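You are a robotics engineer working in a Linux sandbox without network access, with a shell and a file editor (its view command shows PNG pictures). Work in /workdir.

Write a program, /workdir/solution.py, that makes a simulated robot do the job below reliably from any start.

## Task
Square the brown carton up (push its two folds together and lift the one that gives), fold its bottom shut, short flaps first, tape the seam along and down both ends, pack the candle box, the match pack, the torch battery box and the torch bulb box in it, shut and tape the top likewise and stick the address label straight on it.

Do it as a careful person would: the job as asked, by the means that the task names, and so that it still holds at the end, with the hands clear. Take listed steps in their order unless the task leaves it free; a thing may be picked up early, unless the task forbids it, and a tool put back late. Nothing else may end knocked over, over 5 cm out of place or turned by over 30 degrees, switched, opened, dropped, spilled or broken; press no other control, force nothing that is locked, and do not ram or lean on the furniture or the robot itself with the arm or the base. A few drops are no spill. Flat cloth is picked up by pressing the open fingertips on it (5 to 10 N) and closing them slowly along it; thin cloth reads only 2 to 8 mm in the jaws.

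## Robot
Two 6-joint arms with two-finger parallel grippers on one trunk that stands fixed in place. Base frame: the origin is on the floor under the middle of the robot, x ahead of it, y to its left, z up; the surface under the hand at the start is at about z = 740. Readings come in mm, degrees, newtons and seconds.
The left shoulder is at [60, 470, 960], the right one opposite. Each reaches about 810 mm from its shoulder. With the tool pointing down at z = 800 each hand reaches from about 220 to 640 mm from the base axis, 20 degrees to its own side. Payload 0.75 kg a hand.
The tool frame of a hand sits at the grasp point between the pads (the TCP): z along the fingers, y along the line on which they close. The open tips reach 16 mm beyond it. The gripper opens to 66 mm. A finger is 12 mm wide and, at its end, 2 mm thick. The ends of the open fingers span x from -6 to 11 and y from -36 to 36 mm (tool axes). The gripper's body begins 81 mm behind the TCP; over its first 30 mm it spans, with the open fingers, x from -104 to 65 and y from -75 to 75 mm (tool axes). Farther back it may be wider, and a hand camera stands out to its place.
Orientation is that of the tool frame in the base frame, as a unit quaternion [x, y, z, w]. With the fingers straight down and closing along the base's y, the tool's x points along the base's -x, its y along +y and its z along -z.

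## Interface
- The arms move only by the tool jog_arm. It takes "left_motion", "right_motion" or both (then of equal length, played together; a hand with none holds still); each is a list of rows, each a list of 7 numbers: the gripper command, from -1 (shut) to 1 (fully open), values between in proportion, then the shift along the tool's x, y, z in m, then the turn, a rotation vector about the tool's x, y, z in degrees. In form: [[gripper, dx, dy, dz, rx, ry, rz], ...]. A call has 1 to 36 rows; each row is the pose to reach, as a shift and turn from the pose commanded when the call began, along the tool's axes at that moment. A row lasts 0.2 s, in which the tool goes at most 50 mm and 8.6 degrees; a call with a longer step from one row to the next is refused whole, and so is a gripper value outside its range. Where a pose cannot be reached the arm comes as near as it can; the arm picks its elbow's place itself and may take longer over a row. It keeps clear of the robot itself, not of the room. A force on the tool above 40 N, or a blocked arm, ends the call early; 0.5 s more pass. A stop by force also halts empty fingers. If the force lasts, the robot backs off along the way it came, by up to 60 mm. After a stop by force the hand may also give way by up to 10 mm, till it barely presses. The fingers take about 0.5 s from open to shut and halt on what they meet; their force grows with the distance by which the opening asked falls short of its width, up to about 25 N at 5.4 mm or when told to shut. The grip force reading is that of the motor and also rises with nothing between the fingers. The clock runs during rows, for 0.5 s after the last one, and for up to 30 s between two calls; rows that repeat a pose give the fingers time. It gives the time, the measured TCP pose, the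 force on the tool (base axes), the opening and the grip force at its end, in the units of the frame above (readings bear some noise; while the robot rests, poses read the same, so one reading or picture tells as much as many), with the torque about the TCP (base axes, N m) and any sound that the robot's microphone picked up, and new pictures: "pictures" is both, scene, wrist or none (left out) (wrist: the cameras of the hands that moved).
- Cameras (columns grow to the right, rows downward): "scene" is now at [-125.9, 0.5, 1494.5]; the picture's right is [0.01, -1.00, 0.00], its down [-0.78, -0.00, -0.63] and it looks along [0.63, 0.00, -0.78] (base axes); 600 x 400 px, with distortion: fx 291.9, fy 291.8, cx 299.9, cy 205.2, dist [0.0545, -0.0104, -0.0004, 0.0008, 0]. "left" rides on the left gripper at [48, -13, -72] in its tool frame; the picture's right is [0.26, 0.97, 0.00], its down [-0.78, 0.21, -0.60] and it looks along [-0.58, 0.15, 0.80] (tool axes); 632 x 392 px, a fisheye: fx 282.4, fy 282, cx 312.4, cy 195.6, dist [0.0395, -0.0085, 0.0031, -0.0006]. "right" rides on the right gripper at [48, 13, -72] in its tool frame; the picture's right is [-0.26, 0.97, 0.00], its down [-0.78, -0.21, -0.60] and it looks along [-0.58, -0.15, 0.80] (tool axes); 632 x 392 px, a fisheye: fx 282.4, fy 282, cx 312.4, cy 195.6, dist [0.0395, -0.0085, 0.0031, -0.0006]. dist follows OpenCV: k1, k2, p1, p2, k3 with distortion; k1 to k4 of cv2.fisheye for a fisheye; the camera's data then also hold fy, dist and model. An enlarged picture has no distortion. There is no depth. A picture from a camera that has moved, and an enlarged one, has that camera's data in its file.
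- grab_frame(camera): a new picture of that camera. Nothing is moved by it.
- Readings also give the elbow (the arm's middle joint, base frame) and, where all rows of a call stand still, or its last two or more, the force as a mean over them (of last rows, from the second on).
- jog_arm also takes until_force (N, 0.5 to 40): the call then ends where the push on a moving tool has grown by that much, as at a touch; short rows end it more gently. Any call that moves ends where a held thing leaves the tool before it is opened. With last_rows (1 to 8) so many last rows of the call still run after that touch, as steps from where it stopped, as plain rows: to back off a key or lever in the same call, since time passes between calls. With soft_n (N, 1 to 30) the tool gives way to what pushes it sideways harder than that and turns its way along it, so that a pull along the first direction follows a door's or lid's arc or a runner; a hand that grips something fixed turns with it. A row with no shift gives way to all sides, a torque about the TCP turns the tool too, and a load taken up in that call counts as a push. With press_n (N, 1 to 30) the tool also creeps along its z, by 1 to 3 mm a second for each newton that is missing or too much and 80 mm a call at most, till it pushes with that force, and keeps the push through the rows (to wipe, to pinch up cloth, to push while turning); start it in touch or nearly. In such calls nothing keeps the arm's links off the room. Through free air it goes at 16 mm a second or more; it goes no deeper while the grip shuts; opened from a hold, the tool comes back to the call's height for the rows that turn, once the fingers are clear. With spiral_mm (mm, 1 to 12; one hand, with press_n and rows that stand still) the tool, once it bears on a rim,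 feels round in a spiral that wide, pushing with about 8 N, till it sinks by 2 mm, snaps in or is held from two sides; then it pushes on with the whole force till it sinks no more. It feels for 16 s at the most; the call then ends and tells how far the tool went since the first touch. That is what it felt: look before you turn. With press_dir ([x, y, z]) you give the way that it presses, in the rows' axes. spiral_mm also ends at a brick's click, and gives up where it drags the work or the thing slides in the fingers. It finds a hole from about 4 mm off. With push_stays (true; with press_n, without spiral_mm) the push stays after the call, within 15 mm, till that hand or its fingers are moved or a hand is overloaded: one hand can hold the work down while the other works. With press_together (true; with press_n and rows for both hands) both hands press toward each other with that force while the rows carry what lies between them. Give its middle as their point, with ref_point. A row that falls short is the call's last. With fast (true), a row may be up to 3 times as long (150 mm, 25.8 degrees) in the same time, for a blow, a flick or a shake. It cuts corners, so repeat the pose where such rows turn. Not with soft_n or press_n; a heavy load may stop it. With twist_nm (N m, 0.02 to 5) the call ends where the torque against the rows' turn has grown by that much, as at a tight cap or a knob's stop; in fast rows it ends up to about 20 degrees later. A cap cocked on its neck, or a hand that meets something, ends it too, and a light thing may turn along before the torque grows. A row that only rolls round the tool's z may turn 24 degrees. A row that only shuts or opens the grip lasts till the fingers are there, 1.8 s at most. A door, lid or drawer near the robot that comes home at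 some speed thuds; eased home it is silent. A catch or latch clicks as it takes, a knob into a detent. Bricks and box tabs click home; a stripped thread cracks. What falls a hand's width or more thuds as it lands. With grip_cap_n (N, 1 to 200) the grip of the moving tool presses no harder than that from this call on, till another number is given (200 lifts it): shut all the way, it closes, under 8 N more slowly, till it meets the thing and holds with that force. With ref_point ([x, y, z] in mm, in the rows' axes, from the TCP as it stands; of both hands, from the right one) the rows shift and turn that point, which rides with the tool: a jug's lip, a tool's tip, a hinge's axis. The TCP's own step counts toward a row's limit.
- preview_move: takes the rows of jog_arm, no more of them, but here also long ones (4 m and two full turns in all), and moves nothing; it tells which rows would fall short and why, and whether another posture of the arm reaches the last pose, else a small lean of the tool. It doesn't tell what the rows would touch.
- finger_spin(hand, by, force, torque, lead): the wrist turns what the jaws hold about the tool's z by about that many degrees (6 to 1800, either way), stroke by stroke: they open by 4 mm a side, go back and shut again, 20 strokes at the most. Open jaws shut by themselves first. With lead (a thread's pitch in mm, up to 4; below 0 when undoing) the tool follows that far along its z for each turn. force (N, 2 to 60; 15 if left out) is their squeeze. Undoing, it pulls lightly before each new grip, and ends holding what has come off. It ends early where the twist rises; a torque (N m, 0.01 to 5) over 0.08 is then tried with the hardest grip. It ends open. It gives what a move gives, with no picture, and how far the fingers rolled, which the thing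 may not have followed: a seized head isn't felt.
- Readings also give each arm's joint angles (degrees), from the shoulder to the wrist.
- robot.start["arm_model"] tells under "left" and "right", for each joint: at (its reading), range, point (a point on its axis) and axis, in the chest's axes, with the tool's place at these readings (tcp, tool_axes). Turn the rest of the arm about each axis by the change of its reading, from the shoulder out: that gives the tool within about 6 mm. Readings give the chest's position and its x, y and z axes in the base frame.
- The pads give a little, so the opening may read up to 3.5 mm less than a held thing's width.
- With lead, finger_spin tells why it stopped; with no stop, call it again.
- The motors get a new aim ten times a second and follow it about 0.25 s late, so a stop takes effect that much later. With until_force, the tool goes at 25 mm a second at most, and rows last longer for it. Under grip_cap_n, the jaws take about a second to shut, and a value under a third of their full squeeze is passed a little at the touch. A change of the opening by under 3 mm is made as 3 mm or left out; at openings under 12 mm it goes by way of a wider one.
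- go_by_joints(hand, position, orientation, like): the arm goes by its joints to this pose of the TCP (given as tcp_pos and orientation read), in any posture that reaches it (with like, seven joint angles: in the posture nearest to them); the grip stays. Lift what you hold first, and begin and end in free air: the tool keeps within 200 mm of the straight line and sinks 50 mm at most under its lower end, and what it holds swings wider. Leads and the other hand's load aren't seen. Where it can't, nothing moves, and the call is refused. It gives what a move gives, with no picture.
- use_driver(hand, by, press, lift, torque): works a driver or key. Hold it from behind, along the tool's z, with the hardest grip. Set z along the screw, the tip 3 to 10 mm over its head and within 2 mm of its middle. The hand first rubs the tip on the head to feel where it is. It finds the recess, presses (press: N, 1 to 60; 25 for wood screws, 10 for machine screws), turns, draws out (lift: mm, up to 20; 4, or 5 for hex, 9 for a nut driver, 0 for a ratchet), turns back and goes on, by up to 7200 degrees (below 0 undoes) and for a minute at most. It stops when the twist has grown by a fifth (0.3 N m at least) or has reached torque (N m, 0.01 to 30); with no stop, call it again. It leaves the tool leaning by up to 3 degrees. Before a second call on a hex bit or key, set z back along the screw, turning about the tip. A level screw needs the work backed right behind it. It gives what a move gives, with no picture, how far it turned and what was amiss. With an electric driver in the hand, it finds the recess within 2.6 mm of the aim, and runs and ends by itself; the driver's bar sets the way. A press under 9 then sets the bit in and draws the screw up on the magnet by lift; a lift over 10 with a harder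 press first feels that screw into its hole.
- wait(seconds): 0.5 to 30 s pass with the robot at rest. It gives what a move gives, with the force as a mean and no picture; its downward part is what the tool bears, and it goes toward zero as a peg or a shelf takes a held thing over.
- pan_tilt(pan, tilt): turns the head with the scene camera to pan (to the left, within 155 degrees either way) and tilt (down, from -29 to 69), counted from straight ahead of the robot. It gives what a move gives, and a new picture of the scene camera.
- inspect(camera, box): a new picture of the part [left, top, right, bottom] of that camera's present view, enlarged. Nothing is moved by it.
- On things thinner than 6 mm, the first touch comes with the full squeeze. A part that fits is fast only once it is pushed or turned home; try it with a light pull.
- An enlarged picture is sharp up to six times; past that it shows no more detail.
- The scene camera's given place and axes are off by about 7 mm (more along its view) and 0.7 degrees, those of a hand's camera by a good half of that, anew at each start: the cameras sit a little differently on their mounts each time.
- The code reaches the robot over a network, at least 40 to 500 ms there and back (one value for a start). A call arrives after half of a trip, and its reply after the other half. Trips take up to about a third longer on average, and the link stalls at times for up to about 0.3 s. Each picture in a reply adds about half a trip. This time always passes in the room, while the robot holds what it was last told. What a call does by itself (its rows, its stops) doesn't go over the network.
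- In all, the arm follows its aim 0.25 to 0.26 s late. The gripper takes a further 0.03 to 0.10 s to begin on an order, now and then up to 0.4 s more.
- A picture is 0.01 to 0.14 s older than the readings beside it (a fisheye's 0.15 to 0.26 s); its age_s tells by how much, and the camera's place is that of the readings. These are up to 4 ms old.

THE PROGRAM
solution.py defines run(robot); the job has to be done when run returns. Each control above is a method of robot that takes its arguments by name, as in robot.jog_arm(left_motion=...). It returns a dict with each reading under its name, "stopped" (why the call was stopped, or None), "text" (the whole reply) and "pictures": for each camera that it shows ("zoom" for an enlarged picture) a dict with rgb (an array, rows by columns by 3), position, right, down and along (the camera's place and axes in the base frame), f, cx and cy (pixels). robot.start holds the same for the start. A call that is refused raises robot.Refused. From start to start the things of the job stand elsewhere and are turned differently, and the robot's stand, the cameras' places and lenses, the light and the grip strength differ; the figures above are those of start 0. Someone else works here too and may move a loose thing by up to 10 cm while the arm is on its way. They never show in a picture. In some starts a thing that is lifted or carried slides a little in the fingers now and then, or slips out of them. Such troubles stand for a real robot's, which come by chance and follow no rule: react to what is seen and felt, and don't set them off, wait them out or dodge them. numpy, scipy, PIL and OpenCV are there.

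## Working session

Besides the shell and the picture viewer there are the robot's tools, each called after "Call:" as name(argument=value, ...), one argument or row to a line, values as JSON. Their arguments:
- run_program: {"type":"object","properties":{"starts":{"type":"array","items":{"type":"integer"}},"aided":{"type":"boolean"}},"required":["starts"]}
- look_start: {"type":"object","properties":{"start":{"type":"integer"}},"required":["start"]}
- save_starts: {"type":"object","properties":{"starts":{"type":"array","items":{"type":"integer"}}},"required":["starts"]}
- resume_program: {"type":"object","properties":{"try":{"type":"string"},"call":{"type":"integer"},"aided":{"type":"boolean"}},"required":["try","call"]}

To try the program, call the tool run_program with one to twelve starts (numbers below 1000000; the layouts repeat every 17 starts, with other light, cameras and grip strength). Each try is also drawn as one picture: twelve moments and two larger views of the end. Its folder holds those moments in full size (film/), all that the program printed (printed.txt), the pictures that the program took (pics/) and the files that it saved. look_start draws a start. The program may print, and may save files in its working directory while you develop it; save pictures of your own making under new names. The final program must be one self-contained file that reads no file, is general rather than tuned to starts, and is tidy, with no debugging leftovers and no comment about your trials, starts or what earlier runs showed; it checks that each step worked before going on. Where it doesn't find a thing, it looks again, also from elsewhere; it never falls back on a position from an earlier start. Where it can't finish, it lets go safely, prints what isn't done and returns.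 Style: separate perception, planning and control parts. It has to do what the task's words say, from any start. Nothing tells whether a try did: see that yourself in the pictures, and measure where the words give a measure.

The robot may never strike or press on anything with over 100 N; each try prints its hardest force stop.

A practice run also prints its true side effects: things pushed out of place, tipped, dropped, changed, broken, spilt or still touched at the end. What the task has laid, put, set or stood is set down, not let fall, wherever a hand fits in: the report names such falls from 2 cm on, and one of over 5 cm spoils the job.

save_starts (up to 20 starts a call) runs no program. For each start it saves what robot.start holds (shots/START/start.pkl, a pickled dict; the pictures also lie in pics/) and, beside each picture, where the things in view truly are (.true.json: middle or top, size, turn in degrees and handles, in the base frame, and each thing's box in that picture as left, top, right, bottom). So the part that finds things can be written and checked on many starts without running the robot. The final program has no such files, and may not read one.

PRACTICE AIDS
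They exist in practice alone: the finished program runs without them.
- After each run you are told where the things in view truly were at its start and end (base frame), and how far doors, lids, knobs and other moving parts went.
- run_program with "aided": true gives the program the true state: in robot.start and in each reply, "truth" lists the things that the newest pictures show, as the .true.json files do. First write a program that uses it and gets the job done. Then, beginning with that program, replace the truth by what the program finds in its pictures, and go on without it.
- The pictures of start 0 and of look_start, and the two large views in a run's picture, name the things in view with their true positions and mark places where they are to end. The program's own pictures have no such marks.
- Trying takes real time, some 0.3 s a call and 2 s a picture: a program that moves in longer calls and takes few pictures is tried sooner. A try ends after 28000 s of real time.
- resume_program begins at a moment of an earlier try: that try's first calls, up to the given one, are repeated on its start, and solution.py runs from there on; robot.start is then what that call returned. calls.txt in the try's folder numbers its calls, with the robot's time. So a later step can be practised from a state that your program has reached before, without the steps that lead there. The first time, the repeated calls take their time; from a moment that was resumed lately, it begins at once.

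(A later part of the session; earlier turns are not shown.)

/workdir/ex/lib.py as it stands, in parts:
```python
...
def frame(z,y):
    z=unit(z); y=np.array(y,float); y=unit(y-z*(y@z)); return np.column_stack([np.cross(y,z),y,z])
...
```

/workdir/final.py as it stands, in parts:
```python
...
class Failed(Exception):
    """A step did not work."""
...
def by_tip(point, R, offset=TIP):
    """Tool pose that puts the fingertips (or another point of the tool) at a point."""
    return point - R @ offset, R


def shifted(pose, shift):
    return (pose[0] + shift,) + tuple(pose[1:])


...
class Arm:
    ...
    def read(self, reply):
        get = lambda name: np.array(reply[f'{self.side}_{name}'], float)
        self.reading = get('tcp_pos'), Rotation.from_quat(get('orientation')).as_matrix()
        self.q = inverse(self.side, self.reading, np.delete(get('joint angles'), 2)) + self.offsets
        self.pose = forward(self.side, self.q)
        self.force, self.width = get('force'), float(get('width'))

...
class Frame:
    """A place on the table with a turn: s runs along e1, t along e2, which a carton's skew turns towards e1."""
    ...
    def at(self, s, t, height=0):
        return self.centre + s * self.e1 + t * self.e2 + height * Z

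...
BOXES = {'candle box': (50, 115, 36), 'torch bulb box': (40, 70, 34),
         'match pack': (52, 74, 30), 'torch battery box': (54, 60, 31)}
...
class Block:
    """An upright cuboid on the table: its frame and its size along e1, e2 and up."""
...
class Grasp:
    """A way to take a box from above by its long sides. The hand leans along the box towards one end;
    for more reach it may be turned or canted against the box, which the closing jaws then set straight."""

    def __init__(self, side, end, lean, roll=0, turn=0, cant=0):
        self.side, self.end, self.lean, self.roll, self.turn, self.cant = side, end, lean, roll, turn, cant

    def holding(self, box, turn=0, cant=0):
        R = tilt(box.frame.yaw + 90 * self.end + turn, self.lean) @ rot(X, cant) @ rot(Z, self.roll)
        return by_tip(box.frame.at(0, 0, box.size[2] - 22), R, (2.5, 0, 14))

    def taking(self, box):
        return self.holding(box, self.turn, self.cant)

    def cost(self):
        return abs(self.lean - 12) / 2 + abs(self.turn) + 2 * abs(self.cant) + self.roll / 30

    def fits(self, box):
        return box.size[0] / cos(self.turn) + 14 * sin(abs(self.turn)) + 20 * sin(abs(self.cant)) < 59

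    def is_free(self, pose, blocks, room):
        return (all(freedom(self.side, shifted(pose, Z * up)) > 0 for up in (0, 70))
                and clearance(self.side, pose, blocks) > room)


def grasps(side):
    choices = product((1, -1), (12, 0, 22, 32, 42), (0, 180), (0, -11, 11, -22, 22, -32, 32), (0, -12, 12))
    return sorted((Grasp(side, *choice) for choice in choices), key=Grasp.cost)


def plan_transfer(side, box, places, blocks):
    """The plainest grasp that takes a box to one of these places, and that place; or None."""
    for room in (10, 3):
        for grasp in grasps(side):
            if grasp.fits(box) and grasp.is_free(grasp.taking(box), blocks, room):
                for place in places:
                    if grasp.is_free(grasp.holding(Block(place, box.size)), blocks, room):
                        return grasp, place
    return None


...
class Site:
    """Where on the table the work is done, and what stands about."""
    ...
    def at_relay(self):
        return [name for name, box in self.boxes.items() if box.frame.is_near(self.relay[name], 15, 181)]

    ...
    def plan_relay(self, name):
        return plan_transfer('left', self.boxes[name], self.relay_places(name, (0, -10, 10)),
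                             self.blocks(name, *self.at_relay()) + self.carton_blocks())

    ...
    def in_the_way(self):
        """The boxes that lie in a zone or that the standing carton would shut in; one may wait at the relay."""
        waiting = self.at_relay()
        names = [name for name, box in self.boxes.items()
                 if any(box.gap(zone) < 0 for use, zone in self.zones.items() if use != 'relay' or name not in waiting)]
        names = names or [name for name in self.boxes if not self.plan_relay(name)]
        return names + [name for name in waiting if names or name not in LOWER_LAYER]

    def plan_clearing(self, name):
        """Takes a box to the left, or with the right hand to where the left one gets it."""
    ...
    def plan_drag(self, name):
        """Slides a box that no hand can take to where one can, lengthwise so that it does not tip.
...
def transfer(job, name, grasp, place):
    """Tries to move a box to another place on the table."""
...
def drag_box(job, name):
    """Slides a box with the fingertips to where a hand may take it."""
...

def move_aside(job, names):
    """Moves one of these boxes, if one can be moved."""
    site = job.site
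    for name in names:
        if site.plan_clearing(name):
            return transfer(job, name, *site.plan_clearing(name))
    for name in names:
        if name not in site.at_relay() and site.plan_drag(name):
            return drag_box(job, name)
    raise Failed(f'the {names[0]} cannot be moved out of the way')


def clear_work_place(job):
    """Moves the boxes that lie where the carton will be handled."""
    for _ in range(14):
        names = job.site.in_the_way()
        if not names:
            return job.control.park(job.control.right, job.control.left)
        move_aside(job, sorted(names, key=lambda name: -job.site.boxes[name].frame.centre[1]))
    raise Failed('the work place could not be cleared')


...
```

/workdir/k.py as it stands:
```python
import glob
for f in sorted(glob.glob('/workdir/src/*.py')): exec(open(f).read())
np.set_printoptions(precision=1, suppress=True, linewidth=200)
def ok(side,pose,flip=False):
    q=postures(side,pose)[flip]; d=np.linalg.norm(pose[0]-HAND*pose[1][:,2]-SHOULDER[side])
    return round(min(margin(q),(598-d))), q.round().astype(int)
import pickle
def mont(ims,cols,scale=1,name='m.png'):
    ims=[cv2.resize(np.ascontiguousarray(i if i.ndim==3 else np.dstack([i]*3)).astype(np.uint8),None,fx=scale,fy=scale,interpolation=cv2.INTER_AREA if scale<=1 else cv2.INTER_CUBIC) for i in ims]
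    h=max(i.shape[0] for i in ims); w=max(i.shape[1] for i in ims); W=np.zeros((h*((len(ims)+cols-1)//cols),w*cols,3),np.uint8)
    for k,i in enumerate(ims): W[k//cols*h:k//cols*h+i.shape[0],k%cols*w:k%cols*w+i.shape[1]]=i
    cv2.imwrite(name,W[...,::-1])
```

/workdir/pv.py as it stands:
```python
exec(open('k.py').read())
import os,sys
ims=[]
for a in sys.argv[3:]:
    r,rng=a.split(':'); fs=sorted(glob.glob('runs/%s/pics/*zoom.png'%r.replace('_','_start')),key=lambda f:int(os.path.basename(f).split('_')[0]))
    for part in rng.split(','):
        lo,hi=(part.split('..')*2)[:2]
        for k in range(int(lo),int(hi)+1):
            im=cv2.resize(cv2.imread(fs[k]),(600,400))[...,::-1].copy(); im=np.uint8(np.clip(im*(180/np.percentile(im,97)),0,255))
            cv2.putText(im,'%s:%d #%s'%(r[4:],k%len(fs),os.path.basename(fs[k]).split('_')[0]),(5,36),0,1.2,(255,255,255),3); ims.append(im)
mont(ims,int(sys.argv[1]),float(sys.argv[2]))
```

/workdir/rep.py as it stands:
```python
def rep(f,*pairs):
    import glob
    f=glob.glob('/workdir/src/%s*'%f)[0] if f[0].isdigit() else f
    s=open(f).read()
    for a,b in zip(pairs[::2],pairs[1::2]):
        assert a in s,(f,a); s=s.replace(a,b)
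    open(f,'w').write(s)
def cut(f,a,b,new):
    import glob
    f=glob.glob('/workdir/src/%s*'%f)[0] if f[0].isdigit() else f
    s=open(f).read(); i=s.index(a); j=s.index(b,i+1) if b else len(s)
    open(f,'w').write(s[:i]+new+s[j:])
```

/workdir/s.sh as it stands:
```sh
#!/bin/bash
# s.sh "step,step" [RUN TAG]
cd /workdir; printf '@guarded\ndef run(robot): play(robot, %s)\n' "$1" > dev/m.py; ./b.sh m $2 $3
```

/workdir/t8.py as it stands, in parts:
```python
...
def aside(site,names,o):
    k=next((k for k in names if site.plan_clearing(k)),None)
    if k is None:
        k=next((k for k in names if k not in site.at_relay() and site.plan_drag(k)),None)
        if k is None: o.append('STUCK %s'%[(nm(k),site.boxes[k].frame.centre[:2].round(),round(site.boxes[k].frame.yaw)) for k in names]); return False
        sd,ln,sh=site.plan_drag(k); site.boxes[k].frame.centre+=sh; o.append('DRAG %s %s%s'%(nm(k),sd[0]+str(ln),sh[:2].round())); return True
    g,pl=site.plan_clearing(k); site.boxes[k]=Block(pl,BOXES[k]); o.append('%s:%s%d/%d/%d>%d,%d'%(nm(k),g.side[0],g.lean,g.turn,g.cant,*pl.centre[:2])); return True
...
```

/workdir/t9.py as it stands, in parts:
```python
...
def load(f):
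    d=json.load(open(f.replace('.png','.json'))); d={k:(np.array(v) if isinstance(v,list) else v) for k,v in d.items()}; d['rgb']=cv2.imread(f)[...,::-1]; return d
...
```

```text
truly, parts that move: brown carton back bottom flap turns from 90 (shut) to 0 (open) degrees: 0 at the start, -9.2 to 90.5 on the way, 90 at the end; brown carton front bottom flap turns from 90 (shut) to 0 (open) degrees: 0 at the start, -4.4 to 90.4 on the way, 90 at the end; brown carton left bottom flap turns from 90 (shut) to 0 (open) degrees: 0 at the start, 0 to 157.3 on the way, 89.7 at the end; brown carton back wall turns from 90 (shut) to 0 (open) degrees: 178 at the start, 45 to 178 on the way, 91.8 at the end; brown carton left wall turns from 90 (shut) to 0 (open) degrees: 2 at the start, 2 to 135 on the way, 88.2 at the end; brown carton back top flap turns from 90 (shut) to 0 (open) degrees: 0 at the start, -80.1 to 90.5 on the way, 90.2 at the end; brown carton front top flap turns from 90 (shut) to 0 (open) degrees: 0 at the start, -79.5 to 90.4 on the way, 90.3 at the end; brown carton left top flap turns from 90 (shut) to 0 (open) degrees: 0 at the start, 0 to 154.2 on the way, 91.6 at the end
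The carton is packed, taped and labelled.
```

```bash
cd /workdir; cat tapes.py; python3 tapes.py 123 78 80 81 83 84 75 && cp m.png m1.png && python3 tapes.py 123 68 69 71 76 82 && cp m.png m2.png
```

```text
exec(open('k.py').read())
import json,sys
run=sys.argv[1]; ims=[]
for s in sys.argv[2:]:
    fs=sorted(glob.glob('runs/%s_start%s/pics/*zoom.json'%(run,s))); P=[json.load(open(f)) for f in fs]
    hand=[i for i,p in enumerate(P) if p['position'][2]<1300]
    z=[P[i]['position'][2] for i in hand]; print(s,hand,np.round(z))
    b=[i for i in hand if P[i]['position'][2]>min(z)+40] or hand; t=hand[-1]
    def back(i):   # the last two looks at the carton before the gun is laid down
        j=max(k for k in range(i) if P[k]['position'][2]>1300 and (np.array(P[k]['along'])*P[k]['f']+np.array(P[k]['right'])*(300-P[k]['cx'])+np.array(P[k]['down'])*(200-P[k]['cy']))[1]/P[k]['f']>-.36)
        return [j-1,j,i]
    for k in back(b[-1])+back(t)+[len(fs)-1]:
        im=cv2.resize(cv2.imread(fs[k].replace('.json','.png')),(600,400))[...,::-1].copy(); im=np.uint8(np.clip(im*(170/np.percentile(im,97)),0,255))
        if k==back(b[-1])[0]: cv2.putText(im,s,(5,50),0,1.8,(255,255,255),3)
        ims.append(im)
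mont(ims,7,.38)
78 [46, 88] [ 942. 1019.]
80 [74, 112] [1021.  940.]
81 [75, 114] [1021.  937.]
83 [73, 111] [1024.  944.]
84 [73, 111] [1017.  940.]
75 [77, 115] [1021.  940.]
68 [74, 111] [1022.  943.]
69 [77, 115] [1022.  939.]
71 [70, 110] [1016.  942.]
76 [73, 110] [1020.  941.]
82 [74, 118] [1018.  938.]
```

View /workdir/m1.png

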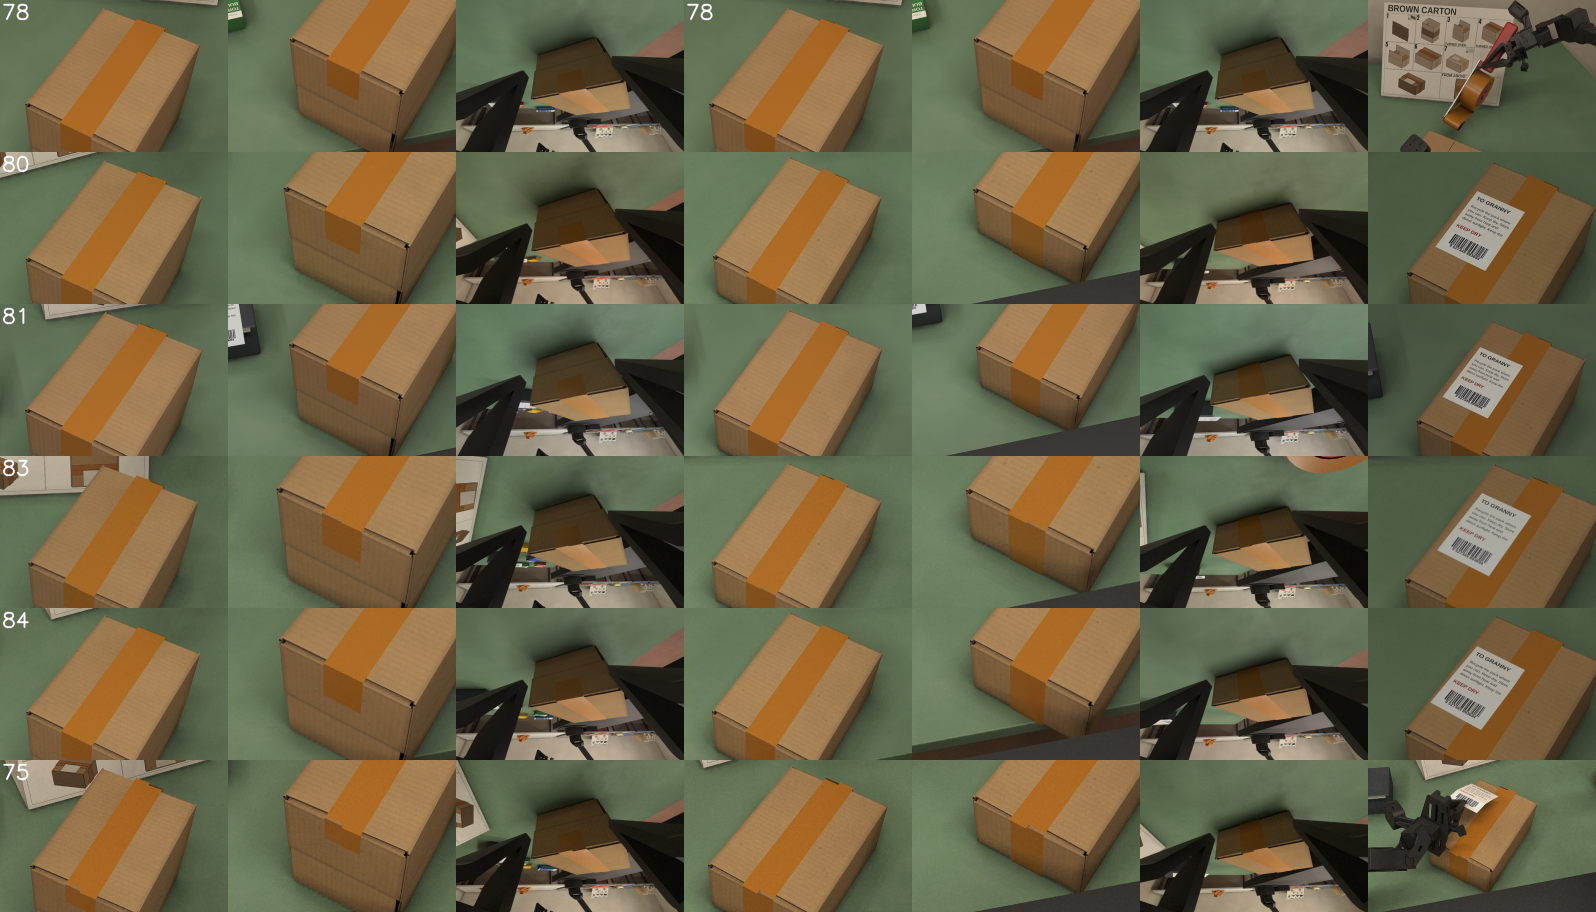

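View /workdir/m2.png

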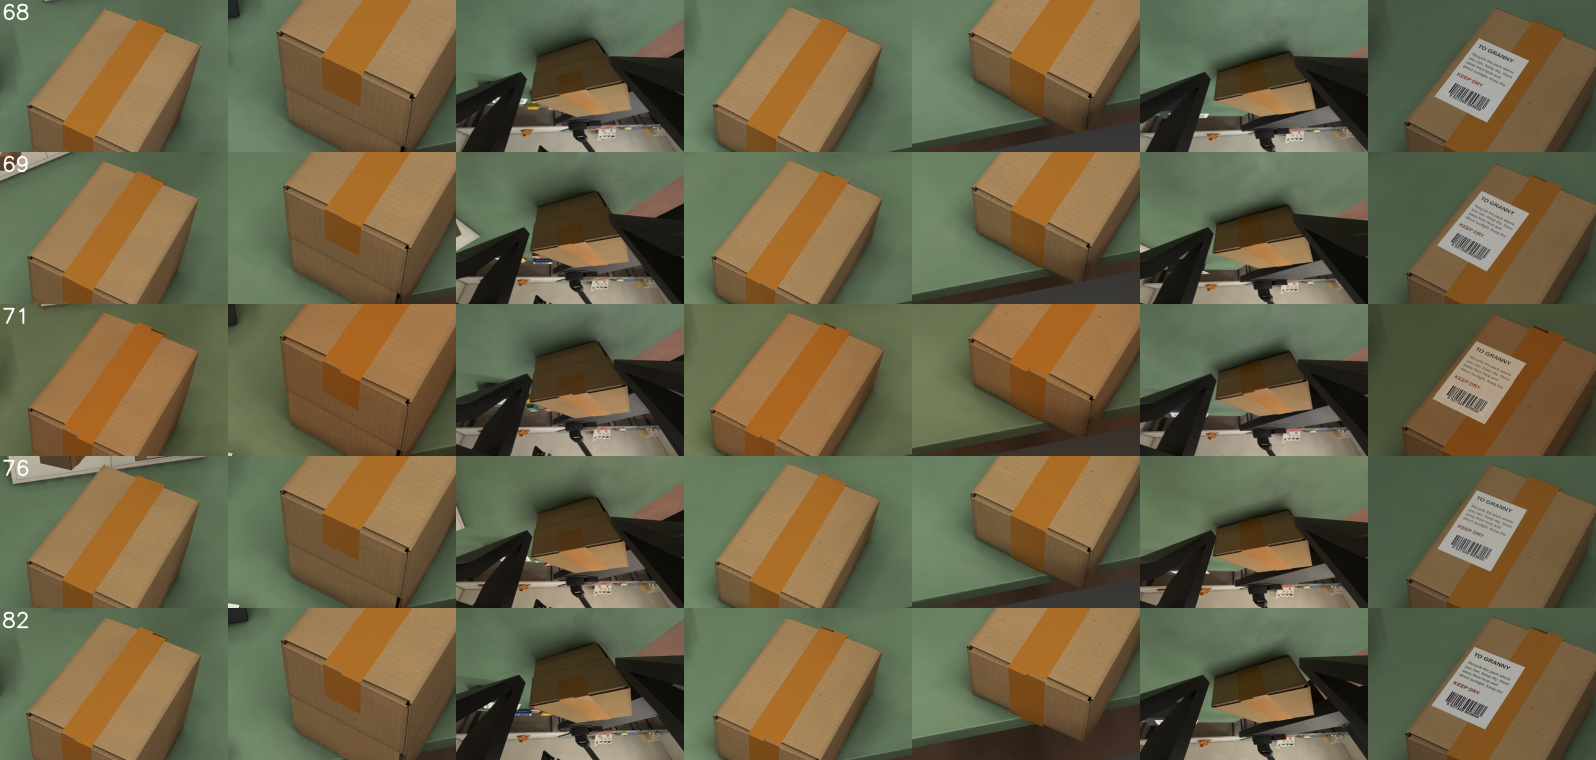

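```bash
cd /workdir && sed -i "s|fs=sorted(glob.glob('runs/%s_start%s/pics/\*zoom.json'%(run,s)));|fs=sorted(glob.glob('runs/%s_start%s/pics/*zoom.json'%(run,s)),key=lambda f:int(f.split('/')[-1].split('_')[0]));|" tapes.py; ls runs/123_start78/pics/*zoom.png | wc -l; ls runs/123_start75/pics/*zoom.png | wc -l; python3 pv.py 8 .33 123_78:64..73,99..118 123_75:66..75; cat > /tmp/e.py <<'EOF'
from rep import *
rep('38', '''    for more reach it may be turned or canted against the box, which the closing jaws then set straight."""
''', '''    for more reach it may be turned or canted against the box, which the closing jaws then set straight,
    and for the utmost it leans far and grips short of the middle."""
    LEANS, FAR_LEANS = (12, 0, 22, 32, 42), (46, 50)
''',
"side, end, lean, roll, turn, cant\n", "side, end, lean, roll, turn, cant\n        self.short = 2 * max(0, lean - max(self.LEANS))\n",
"by_tip(box.frame.at(0, 0, box.size[2] - 22), R", "by_tip(box.frame.at(0, -self.end * self.short, box.size[2] - 22 + self.short / 4), R",
"2 * abs(self.cant) + self.roll / 30", "2 * abs(self.cant) + self.roll / 30 + 8 * self.short",
"""def grasps(side):
    choices = product((1, -1), (12, 0, 22, 32, 42), (0, 180), (0, -11, 11, -22, 22, -32, 32), (0, -12, 12))
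""", """def grasps(side, far=False):
    leans, rolls = (Grasp.FAR_LEANS, (0,)) if far else (Grasp.LEANS, (0, 180))
    choices = product((1, -1), leans, rolls, (0, -11, 11, -22, 22, -32, 32), (0, -12, 12))
""",
"""    for room in (10, 3):
        for grasp in grasps(side):""", """    for far, room in product((False, True), (10, 3)):
        for grasp in grasps(side, far):""")
EOF
python3 t8.py 0 > /tmp/before.txt; PYTHONPATH=. python3 /tmp/e.py; python3 t8.py 0 > /tmp/after.txt; diff <(sed 's/ [0-9]*s$//' /tmp/before.txt) <(sed 's/ [0-9]*s$//' /tmp/after.txt); tail -8 runs/123_start79/calls.txt; cat > /tmp/t.py <<'EOF'
exec(open('k.py').read())
import pickle
S=pickle.load(open('sites.pkl','rb'))
for n,p,yaw in ((11,(650,-11),116),(11,(661,-11),116),(11,(630,12),116),(11,(670,-50),116),(14,(732,-146),76),(1,(615,7),169)):
    table,T=S[n]; L=T['address label']; F=Frame(L['centre'],L['yaw'])
    site=Site(np.float32(table),Block(Frame(F.at(0,14),F.yaw),(122,146,76)))
    k='torch bulb box'; site.boxes[k]=Block(Frame(p,yaw),BOXES[k]); r=site.plan_clearing(k)
    print(n,p,r and (vars(r[0]),r[1].centre,r[1].yaw),None if r else site.plan_drag(k))
EOF
python3 /tmp/t.py
```

```text
125
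121
11c11
< 10 e240 n4 cand:l12/0/0>320,380 bulb:r42/32/0>281,111 | cand matc batt
---
> 10 e240 n4 cand:l12/0/0>320,380 | bulb cand matc batt
14c14
< 13 e211 n4 batt:l12/0/0>280,280 matc:l12/0/0>400,280 cand:l22/0/0>540,280 DRAG bulb r22[-64. -28.] bulb:r12/-22/0>281,111 | cand matc batt
---
> 13 e211 n4 batt:l12/0/0>280,280 matc:l12/0/0>400,280 cand:l22/0/0>540,280 DRAG bulb r22[-64. -28.] bulb:r12/11/0>281,111 | cand matc batt
16c16
< 15 e206 n4 bulb:l12/0/0>420,380 | bulb cand matc batt
---
> 15 e206 n4 bulb:l12/0/0>440,380 | bulb cand matc batt
87 151.1 s jog_arm
88 152.3 s jog_arm
89 153.9 s jog_arm
90 158.9 s jog_arm
91 160.5 s jog_arm
92 162.1 s jog_arm
93 168.9 s jog_arm
94 169.0 s inspect
11 (650, -11) None None
11 (661, -11) None None
11 (630, 12) None None
11 (670, -50) None None
14 (732, -146) None None
1 (615, 7) ({'side': 'right', 'end': -1, 'lean': 50, 'roll': 0, 'turn': -32, 'cant': 0, 'short': 16}, array([285.4, 109.7, 740. ]), np.float64(178.75275874822938)) None
```

View /workdir/m.png

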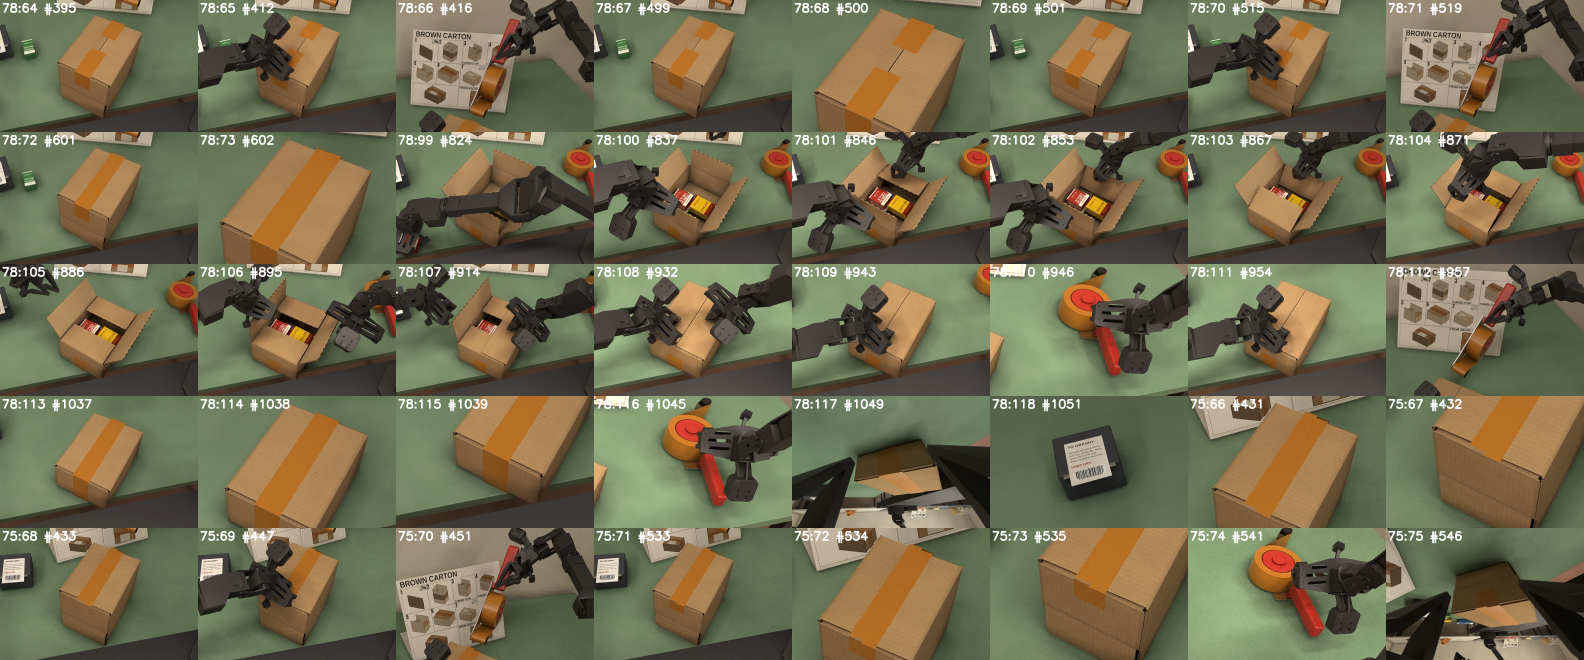

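```bash
cd /workdir && cat > /tmp/e.py <<'EOF'
from rep import *
rep('38', "self.short = 2 * max(", "self.short = 2.5 * max(", "+ 8 * self.short", "+ 7 * self.short",
"shifted(pose, Z * up)) > 0 for up in (0, 70))", "shifted(pose, Z * up)) > -self.short / 3.6 for up in (0, 70))",
"if not self.plan_relay(name)]", "if not self.plan_relay(name) or self.plan_relay(name)[0].short]")
EOF
PYTHONPATH=. python3 /tmp/e.py; python3 /tmp/t.py | cut -c1-150; python3 t8.py 0 > /tmp/after.txt; diff <(sed 's/ [0-9]*s$//' /tmp/before.txt) <(sed 's/ [0-9]*s$//' /tmp/after.txt); sed -n '/^class Taping/,$p' src/45_tape.py
```

```text
11 (650, -11) ({'side': 'right', 'end': -1, 'lean': 50, 'roll': 0, 'turn': 0, 'cant': 0, 'short': 20.0}, array([281.2, 111.4, 740. ]), np.float64(179.
11 (661, -11) ({'side': 'right', 'end': -1, 'lean': 50, 'roll': 0, 'turn': 0, 'cant': 0, 'short': 20.0}, array([281.2, 111.4, 740. ]), np.float64(179.
11 (630, 12) ({'side': 'right', 'end': -1, 'lean': 50, 'roll': 0, 'turn': 0, 'cant': 0, 'short': 20.0}, array([281.2, 111.4, 740. ]), np.float64(179.1
11 (670, -50) ({'side': 'right', 'end': -1, 'lean': 50, 'roll': 0, 'turn': 0, 'cant': 0, 'short': 20.0}, array([281.2, 111.4, 740. ]), np.float64(179.
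14 (732, -146) ({'side': 'right', 'end': -1, 'lean': 50, 'roll': 0, 'turn': 22, 'cant': 0, 'short': 20.0}, array([332.2,  89.3, 740. ]), np.float64(13
1 (615, 7) ({'side': 'right', 'end': -1, 'lean': 46, 'roll': 0, 'turn': -32, 'cant': 0, 'short': 10.0}, array([285.4, 109.7, 740. ]), np.float64(178.7
2c2
< 1 e244 n4 matc:l12/0/0>300,380 cand:l12/0/0>440,380 DRAG bulb l22[-36. -60.] bulb:r42/0/0>285,109 | cand matc batt
---
> 1 e244 n4 matc:l12/0/0>300,380 cand:l12/0/0>440,380 bulb:r50/-11/0>285,109 | cand matc batt
class Taping:
    """Runs the gun in the right hand up the right end wall, along the seam and down the left end wall.

    The roller's place is (s, z): along the seam and above the top. The gun's slope is how far it
    leans, with its handle behind the roller (positive) or ahead of it."""

    def __init__(self, job):
        self.job, self.control, self.arm = job, job.control, job.control.right
        self.top, self.way = job.carton.at(0, 0, job.height + 2), -job.carton.e1
        self.across, self.aside, self.level, self.slope = np.cross(self.way, Z), 0., ROLLER, 40

    def pose(self, s, z, slope):
        nose = sin(slope) * self.way - cos(slope) * Z
        blade = -sin(slope) * Z - cos(slope) * self.way
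        return self.job.hold.hand(self.top + s * self.way + z * Z + self.aside * self.across,
                                  np.column_stack([nose, blade, np.cross(nose, blade)]))

    def hanging(self):
        """Beside the carton, high enough for the gun to be swung about."""
        return self.pose(-190, TABLE + BOTTOM_UP + 50 - self.top[2], 10)

    def place(self):
        d = self.arm.point(self.job.hold.roller) - self.top
        return d @ self.way, d[2]

    def roll(self, s, z, slope, force):
        """Moves the roller to a place while it pushes; returns where it got to."""
        self.arm.push, self.slope = (force, self.job.hold.roller), slope
        cut = self.control.move({self.arm: [self.pose(s, z, slope)]}, speed=4, turn=2.5, free=False)
        log('   roll %.0f %.0f %.0f' % (s, z, slope), '-> %.1f %.1f y %.1f' % (*self.place(), (self.arm.point(self.job.hold.roller) - self.top) @ np.cross(self.way, Z)), ii(self.arm.force), 'w %.1f' % self.arm.width)
        if cut or not holds_gun(self.arm):
            raise Failed(f'the tape gun was stopped or lost: {cut}')
        self.aside -= .5 * (self.arm.point(self.job.hold.roller) - self.top) @ self.across
        return self.place()

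    def up_right_wall(self, slope=40):
        wall = -HALF_SEAM - ROLLER
        self.control.reach({self.arm: [self.pose(wall - 32, 10, slope)]}, speed=12, turn=4)
        self.job.see_hold()
        self.control.reach({self.arm: [self.pose(wall - 32, 0, slope), self.pose(wall - 27, -72, slope)]}, speed=12, turn=4)
        self.control.reach({self.arm: [self.pose(wall - 18, -72, slope)]}, speed=5)
        if not self.control.creep(self.arm, self.way, 40, self.job.hold.roller):
            raise Failed('the roller did not meet the right wall')
        wall = touch = self.place()[0]
        for height in (-72, -69, -57, -44, -30, -16):
            s, z = self.roll(wall, height, slope, WALL_FORCE * self.way)
            wall = max(wall, s - 4)
            if s > touch + 22:
                raise Failed('the carton gave way to the roller')
        pressed, height = s, -10
        while s < pressed + 7:
            height += 3
            s, z = self.roll(wall, height, slope, WALL_FORCE * self.way)
            if height > 30:
                raise Failed('the roller did not get over the top edge')
        self.onto_top(pressed + 22, z)

    def onto_top(self, start, z):
        """The push turns from the wall to the top; what is left of it keeps the roller from dropping back."""
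        ahead, self.aside = -5, self.aside / 2
        for slope, force in ((40, 1), (32, 2.5), (20, 4.5), (6, 7)):
            s, z = self.roll(start + ahead, z, slope, UNWINDING * self.way - force * Z)
            ahead = np.clip(ahead + .7 * (start - s), -10, 14)
        if s < start - 12:
            raise Failed('the roller dropped back off the top')
        self.level = z

    def along_top(self, end, start_slope, end_slope):
        start = self.place()[0]
        count = int((end - start) / 20) + 1
        for k in np.arange(1, count + 1) / count:
            slope = start_slope + (end_slope - start_slope) * k
            _, z = self.roll(start + (end - start) * k, self.level, slope, -TOP_FORCE * Z)
            if abs(z - self.level) > 12:
                raise Failed('the roller left the top')

    def down_left_wall(self):
        """The blade would catch the edge, so the gun swings round it in the air. Raising the handle cuts the tape."""
        s, z = self.place()
        self.aside = 0.
        clear = HALF_SEAM + ROLLER + 23
        self.control.go({self.arm: [self.pose(s + 8, z + 18, -10), self.pose(clear - 15, z + 22, -45),
                                    self.pose(clear, z + 10, -70)]}, speed=10, turn=4)
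        self.control.reach({self.arm: [self.pose(clear, z - 20, -70)]}, speed=8)
        if not self.control.creep(self.arm, -self.way, 45, self.job.hold.roller):
            raise Failed('the roller did not meet the left wall')
        wall, level = self.place()[0], z
        for depth, slope in ((20, -70), (24, -70), (40, -70), (55, -67), (68, -63), (80, -58), (80, -49), (80, -40)):
            s, z = self.roll(wall, level - depth, slope, -(WALL_FORCE if slope < -60 else 4) * self.way)
            if s < wall - 20:
                raise Failed('the carton gave way to the roller')

    def lift(self):
        """Takes the gun off a wall or the top."""
        (s, z), self.aside = self.place(), 0.
        s += 40 * np.sign(s) * (z < 5)
        slope = -50 if s > HALF_SEAM else self.slope
        self.control.move({self.arm: [self.pose(s, z + 2, slope), self.pose(s, max(z, 50), slope)]}, speed=10)

    def go_back(self):
        s = self.place()[0]
        self.control.move({self.arm: [self.pose(min(s, 100), 90, -20 * (s > 0)), self.pose(-150, 110, 0), self.hanging()]},
                          speed=15, turn=4)
```

```bash
cd /workdir && cat > /tmp/e.py <<'EOF'
from rep import *
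cut('39', "def move_aside(job, names):", "def clear_work_place(", '''def move_aside(job, names):
    """Moves one of these boxes, if one can be moved; a grasp at the utmost reach is the last resort."""
    site, plans = job.site, {}
    for name in names:
        plans[name] = site.plan_clearing(name)
        if plans[name] and not plans[name][0].short:
            return transfer(job, name, *plans[name])
    for name in names:
        if name not in site.at_relay() and site.plan_drag(name):
            return drag_box(job, name)
    for name in filter(plans.get, names):
        return transfer(job, name, *plans[name])
    raise Failed(f'the {names[0]} cannot be moved out of the way')


''')
rep('t8.py', "k=next((k for k in names if site.plan_clearing(k)),None)\n    if k is None:\n", "k=next((k for k in names if site.plan_clearing(k) and not site.plan_clearing(k)[0].short),None)\n    if k is None and not any(k not in site.at_relay() and site.plan_drag(k) for k in names): k=next((k for k in names if site.plan_clearing(k)),None)\n    if k is None:\n")
EOF
PYTHONPATH=. python3 /tmp/e.py; sed -n 1,12p src/45_tape.py | grep "="; ./s.sh "clear_work_place" 94
```

```text
HALF_SEAM = 118.                    # from the middle of the closed carton to the outside of an end wall
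WALL_FORCE, TOP_FORCE = 5.5, 9      # N on the roller
UNWINDING = 2.5                     # N that draw the tape off its roll
```

Call:
resume_program(
  try="123_start79",
  call=94,
  aided=true,
)

```text
start 79: the program ran to its end; ended at 288 s after 73 calls; force stops 0; side effects: none; picture: runs/124_start79/film.png
truly, at the start (base frame, mm): brown carton middle [311.0, -217.0, 742.0], turned -70.0 degrees; candle box middle [426.0, 0.0, 758.0], turned -2.0 degrees; brown carton inside top [269.0, -232.0, 823.0], turned -70.0 degrees; match pack middle [312.0, 136.0, 755.0], turned 105.0 degrees; torch battery box middle [340.0, 227.0, 755.0], turned 75.0 degrees; torch bulb box middle [577.0, -56.0, 757.0], turned 115.0 degrees; address label middle [440.0, 162.0, 815.0], turned -94.0 degrees; label feeder middle [466.0, 160.0, 777.0], turned -94.0 degrees; brown carton back wall middle [365.0, -367.0, 751.0], turned to 178.0 degrees (shut 90.0, open 0.0); brown carton back top flap middle [451.0, -337.0, 751.0], turned to 0.0 degrees (shut 90.0, open 0.0); brown carton back bottom flap middle [279.0, -398.0, 751.0], turned to 0.0 degrees (shut 90.0, open 0.0); brown carton front top flap middle [397.0, -186.0, 742.0], turned to 0.0 degrees (shut 90.0, open 0.0); brown carton left wall middle [300.0, -184.0, 748.0], turned to 2.0 degrees (shut 90.0, open 0.0); brown carton left top flap middle [382.0, -154.0, 748.0], turned to 0.0 degrees (shut 90.0, open 0.0); brown carton front bottom flap middle [225.0, -247.0, 742.0], turned to 0.0 degrees (shut 90.0, open 0.0); brown carton left bottom flap middle [217.0, -213.0, 748.0], turned to 0.0 degrees (shut 90.0, open 0.0)
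truly, at the end (base frame, mm): brown carton middle [311.0, -217.0, 742.0], turned -70.0 degrees; candle box middle [429.0, 318.0, 758.0], turned 68.0 degrees; brown carton inside top [269.0, -232.0, 823.0], turned -70.0 degrees; match pack middle [288.0, 320.0, 755.0], turned -95.0 degrees; torch battery box middle [340.0, 227.0, 755.0], turned 75.0 degrees; torch bulb box middle [289.0, 116.0, 757.0], turned 177.0 degrees; address label middle [440.0, 162.0, 815.0], turned -94.0 degrees; red tape gun middle [462.0, -585.0, 769.0], turned 13.0 degrees; brown carton back bottom flap middle [279.0, -398.0, 751.0], turned to 0.0 degrees (shut 90.0, open 0.0); brown carton back wall middle [365.0, -367.0, 751.0], turned to 178.0 degrees (shut 90.0, open 0.0); brown carton back top flap middle [451.0, -337.0, 751.0], turned to 0.0 degrees (shut 90.0, open 0.0); label feeder middle [466.0, 160.0, 777.0], turned -94.0 degrees; brown carton front bottom flap middle [225.0, -247.0, 742.0], turned to 0.0 degrees (shut 90.0, open 0.0); brown carton left bottom flap middle [217.0, -213.0, 748.0], turned to 0.0 degrees (shut 90.0, open 0.0); brown carton left wall middle [300.0, -184.0, 748.0], turned to 2.0 degrees (shut 90.0, open 0.0)
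truly, parts that move: brown carton back wall turns from 90 (shut) to 0 (open) degrees: 178 at the start, 178 to 178 on the way, 178 at the end; brown carton back top flap turns from 90 (shut) to 0 (open) degrees: 0 at the start, 0 to 0 on the way, 0 at the end; brown carton back bottom flap turns from 90 (shut) to 0 (open) degrees: 0 at the start, 0 to 0 on the way, 0 at the end; brown carton front top flap turns from 90 (shut) to 0 (open) degrees: 0 at the start, 0 to 0 on the way, 0 at the end; brown carton left wall turns from 90 (shut) to 0 (open) degrees: 2 at the start, 2 to 2 on the way, 2 at the end; brown carton left top flap turns from 90 (shut) to 0 (open) degrees: 0 at the start, 0 to 0 on the way, 0 at the end; brown carton front bottom flap turns from 90 (shut) to 0 (open) degrees: 0 at the start, 0 to 0 on the way, 0 at the end; brown carton left bottom flap turns from 90 (shut) to 0 (open) degrees: 0 at the start, 0 to 0 on the way, 0 at the end
```

```bash
cd /workdir && cat runs/124_start79/log.txt | cut -c1-160 | tail -22
```

```text
calibration 29 0.67 2.0 [-0.9  0.5 -0.1  8.1 11.6  1.8] [-1.   0.2  0.4  2.7  1.6  1.3] [-0.8 -0.1  0.3  1.9  1.8 -0.8]
   #133 see tape gun (451,-579,12) q0.68 0.05 | (462,-585,769) 13.0 t0
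   #136 see address label (431,161,-94) q0.97 0.00 | (440,162,815) -94.0 t0
gun (451,-579,740) 12.342273728053897
   #140 see candle box (419,316,-112) q1.00 0.01 | (429,318,758) 68.0 t0
   #143 see torch bulb box (650,-11,-65) q1.00 0.05 | (661,-11,757) 116.0 t0
   #146 see match pack (279,318,-95) q1.00 0.02 | (288,320,755) -95.0 t0
   #149 see torch battery box (332,226,-105) q1.00 0.02 | (340,227,755) 75.0 t0
== surveyed @149
work [ 355. -190.  740.] [ 184.5 -973.7] [948.9 378.6]
   #151 see torch bulb box (651,-11,-65) q0.90 0.07 | (661,-11,757) 116.0 t0
#157 took torch bulb box r p(627,-22,769) e(2,2,2) F(-5,-6,5) w39.1
#164 set r p(282,85,772) e(1,2,3) F(-3,-7,5) w39.1
== clear_work_place @167
ALL DONE
```

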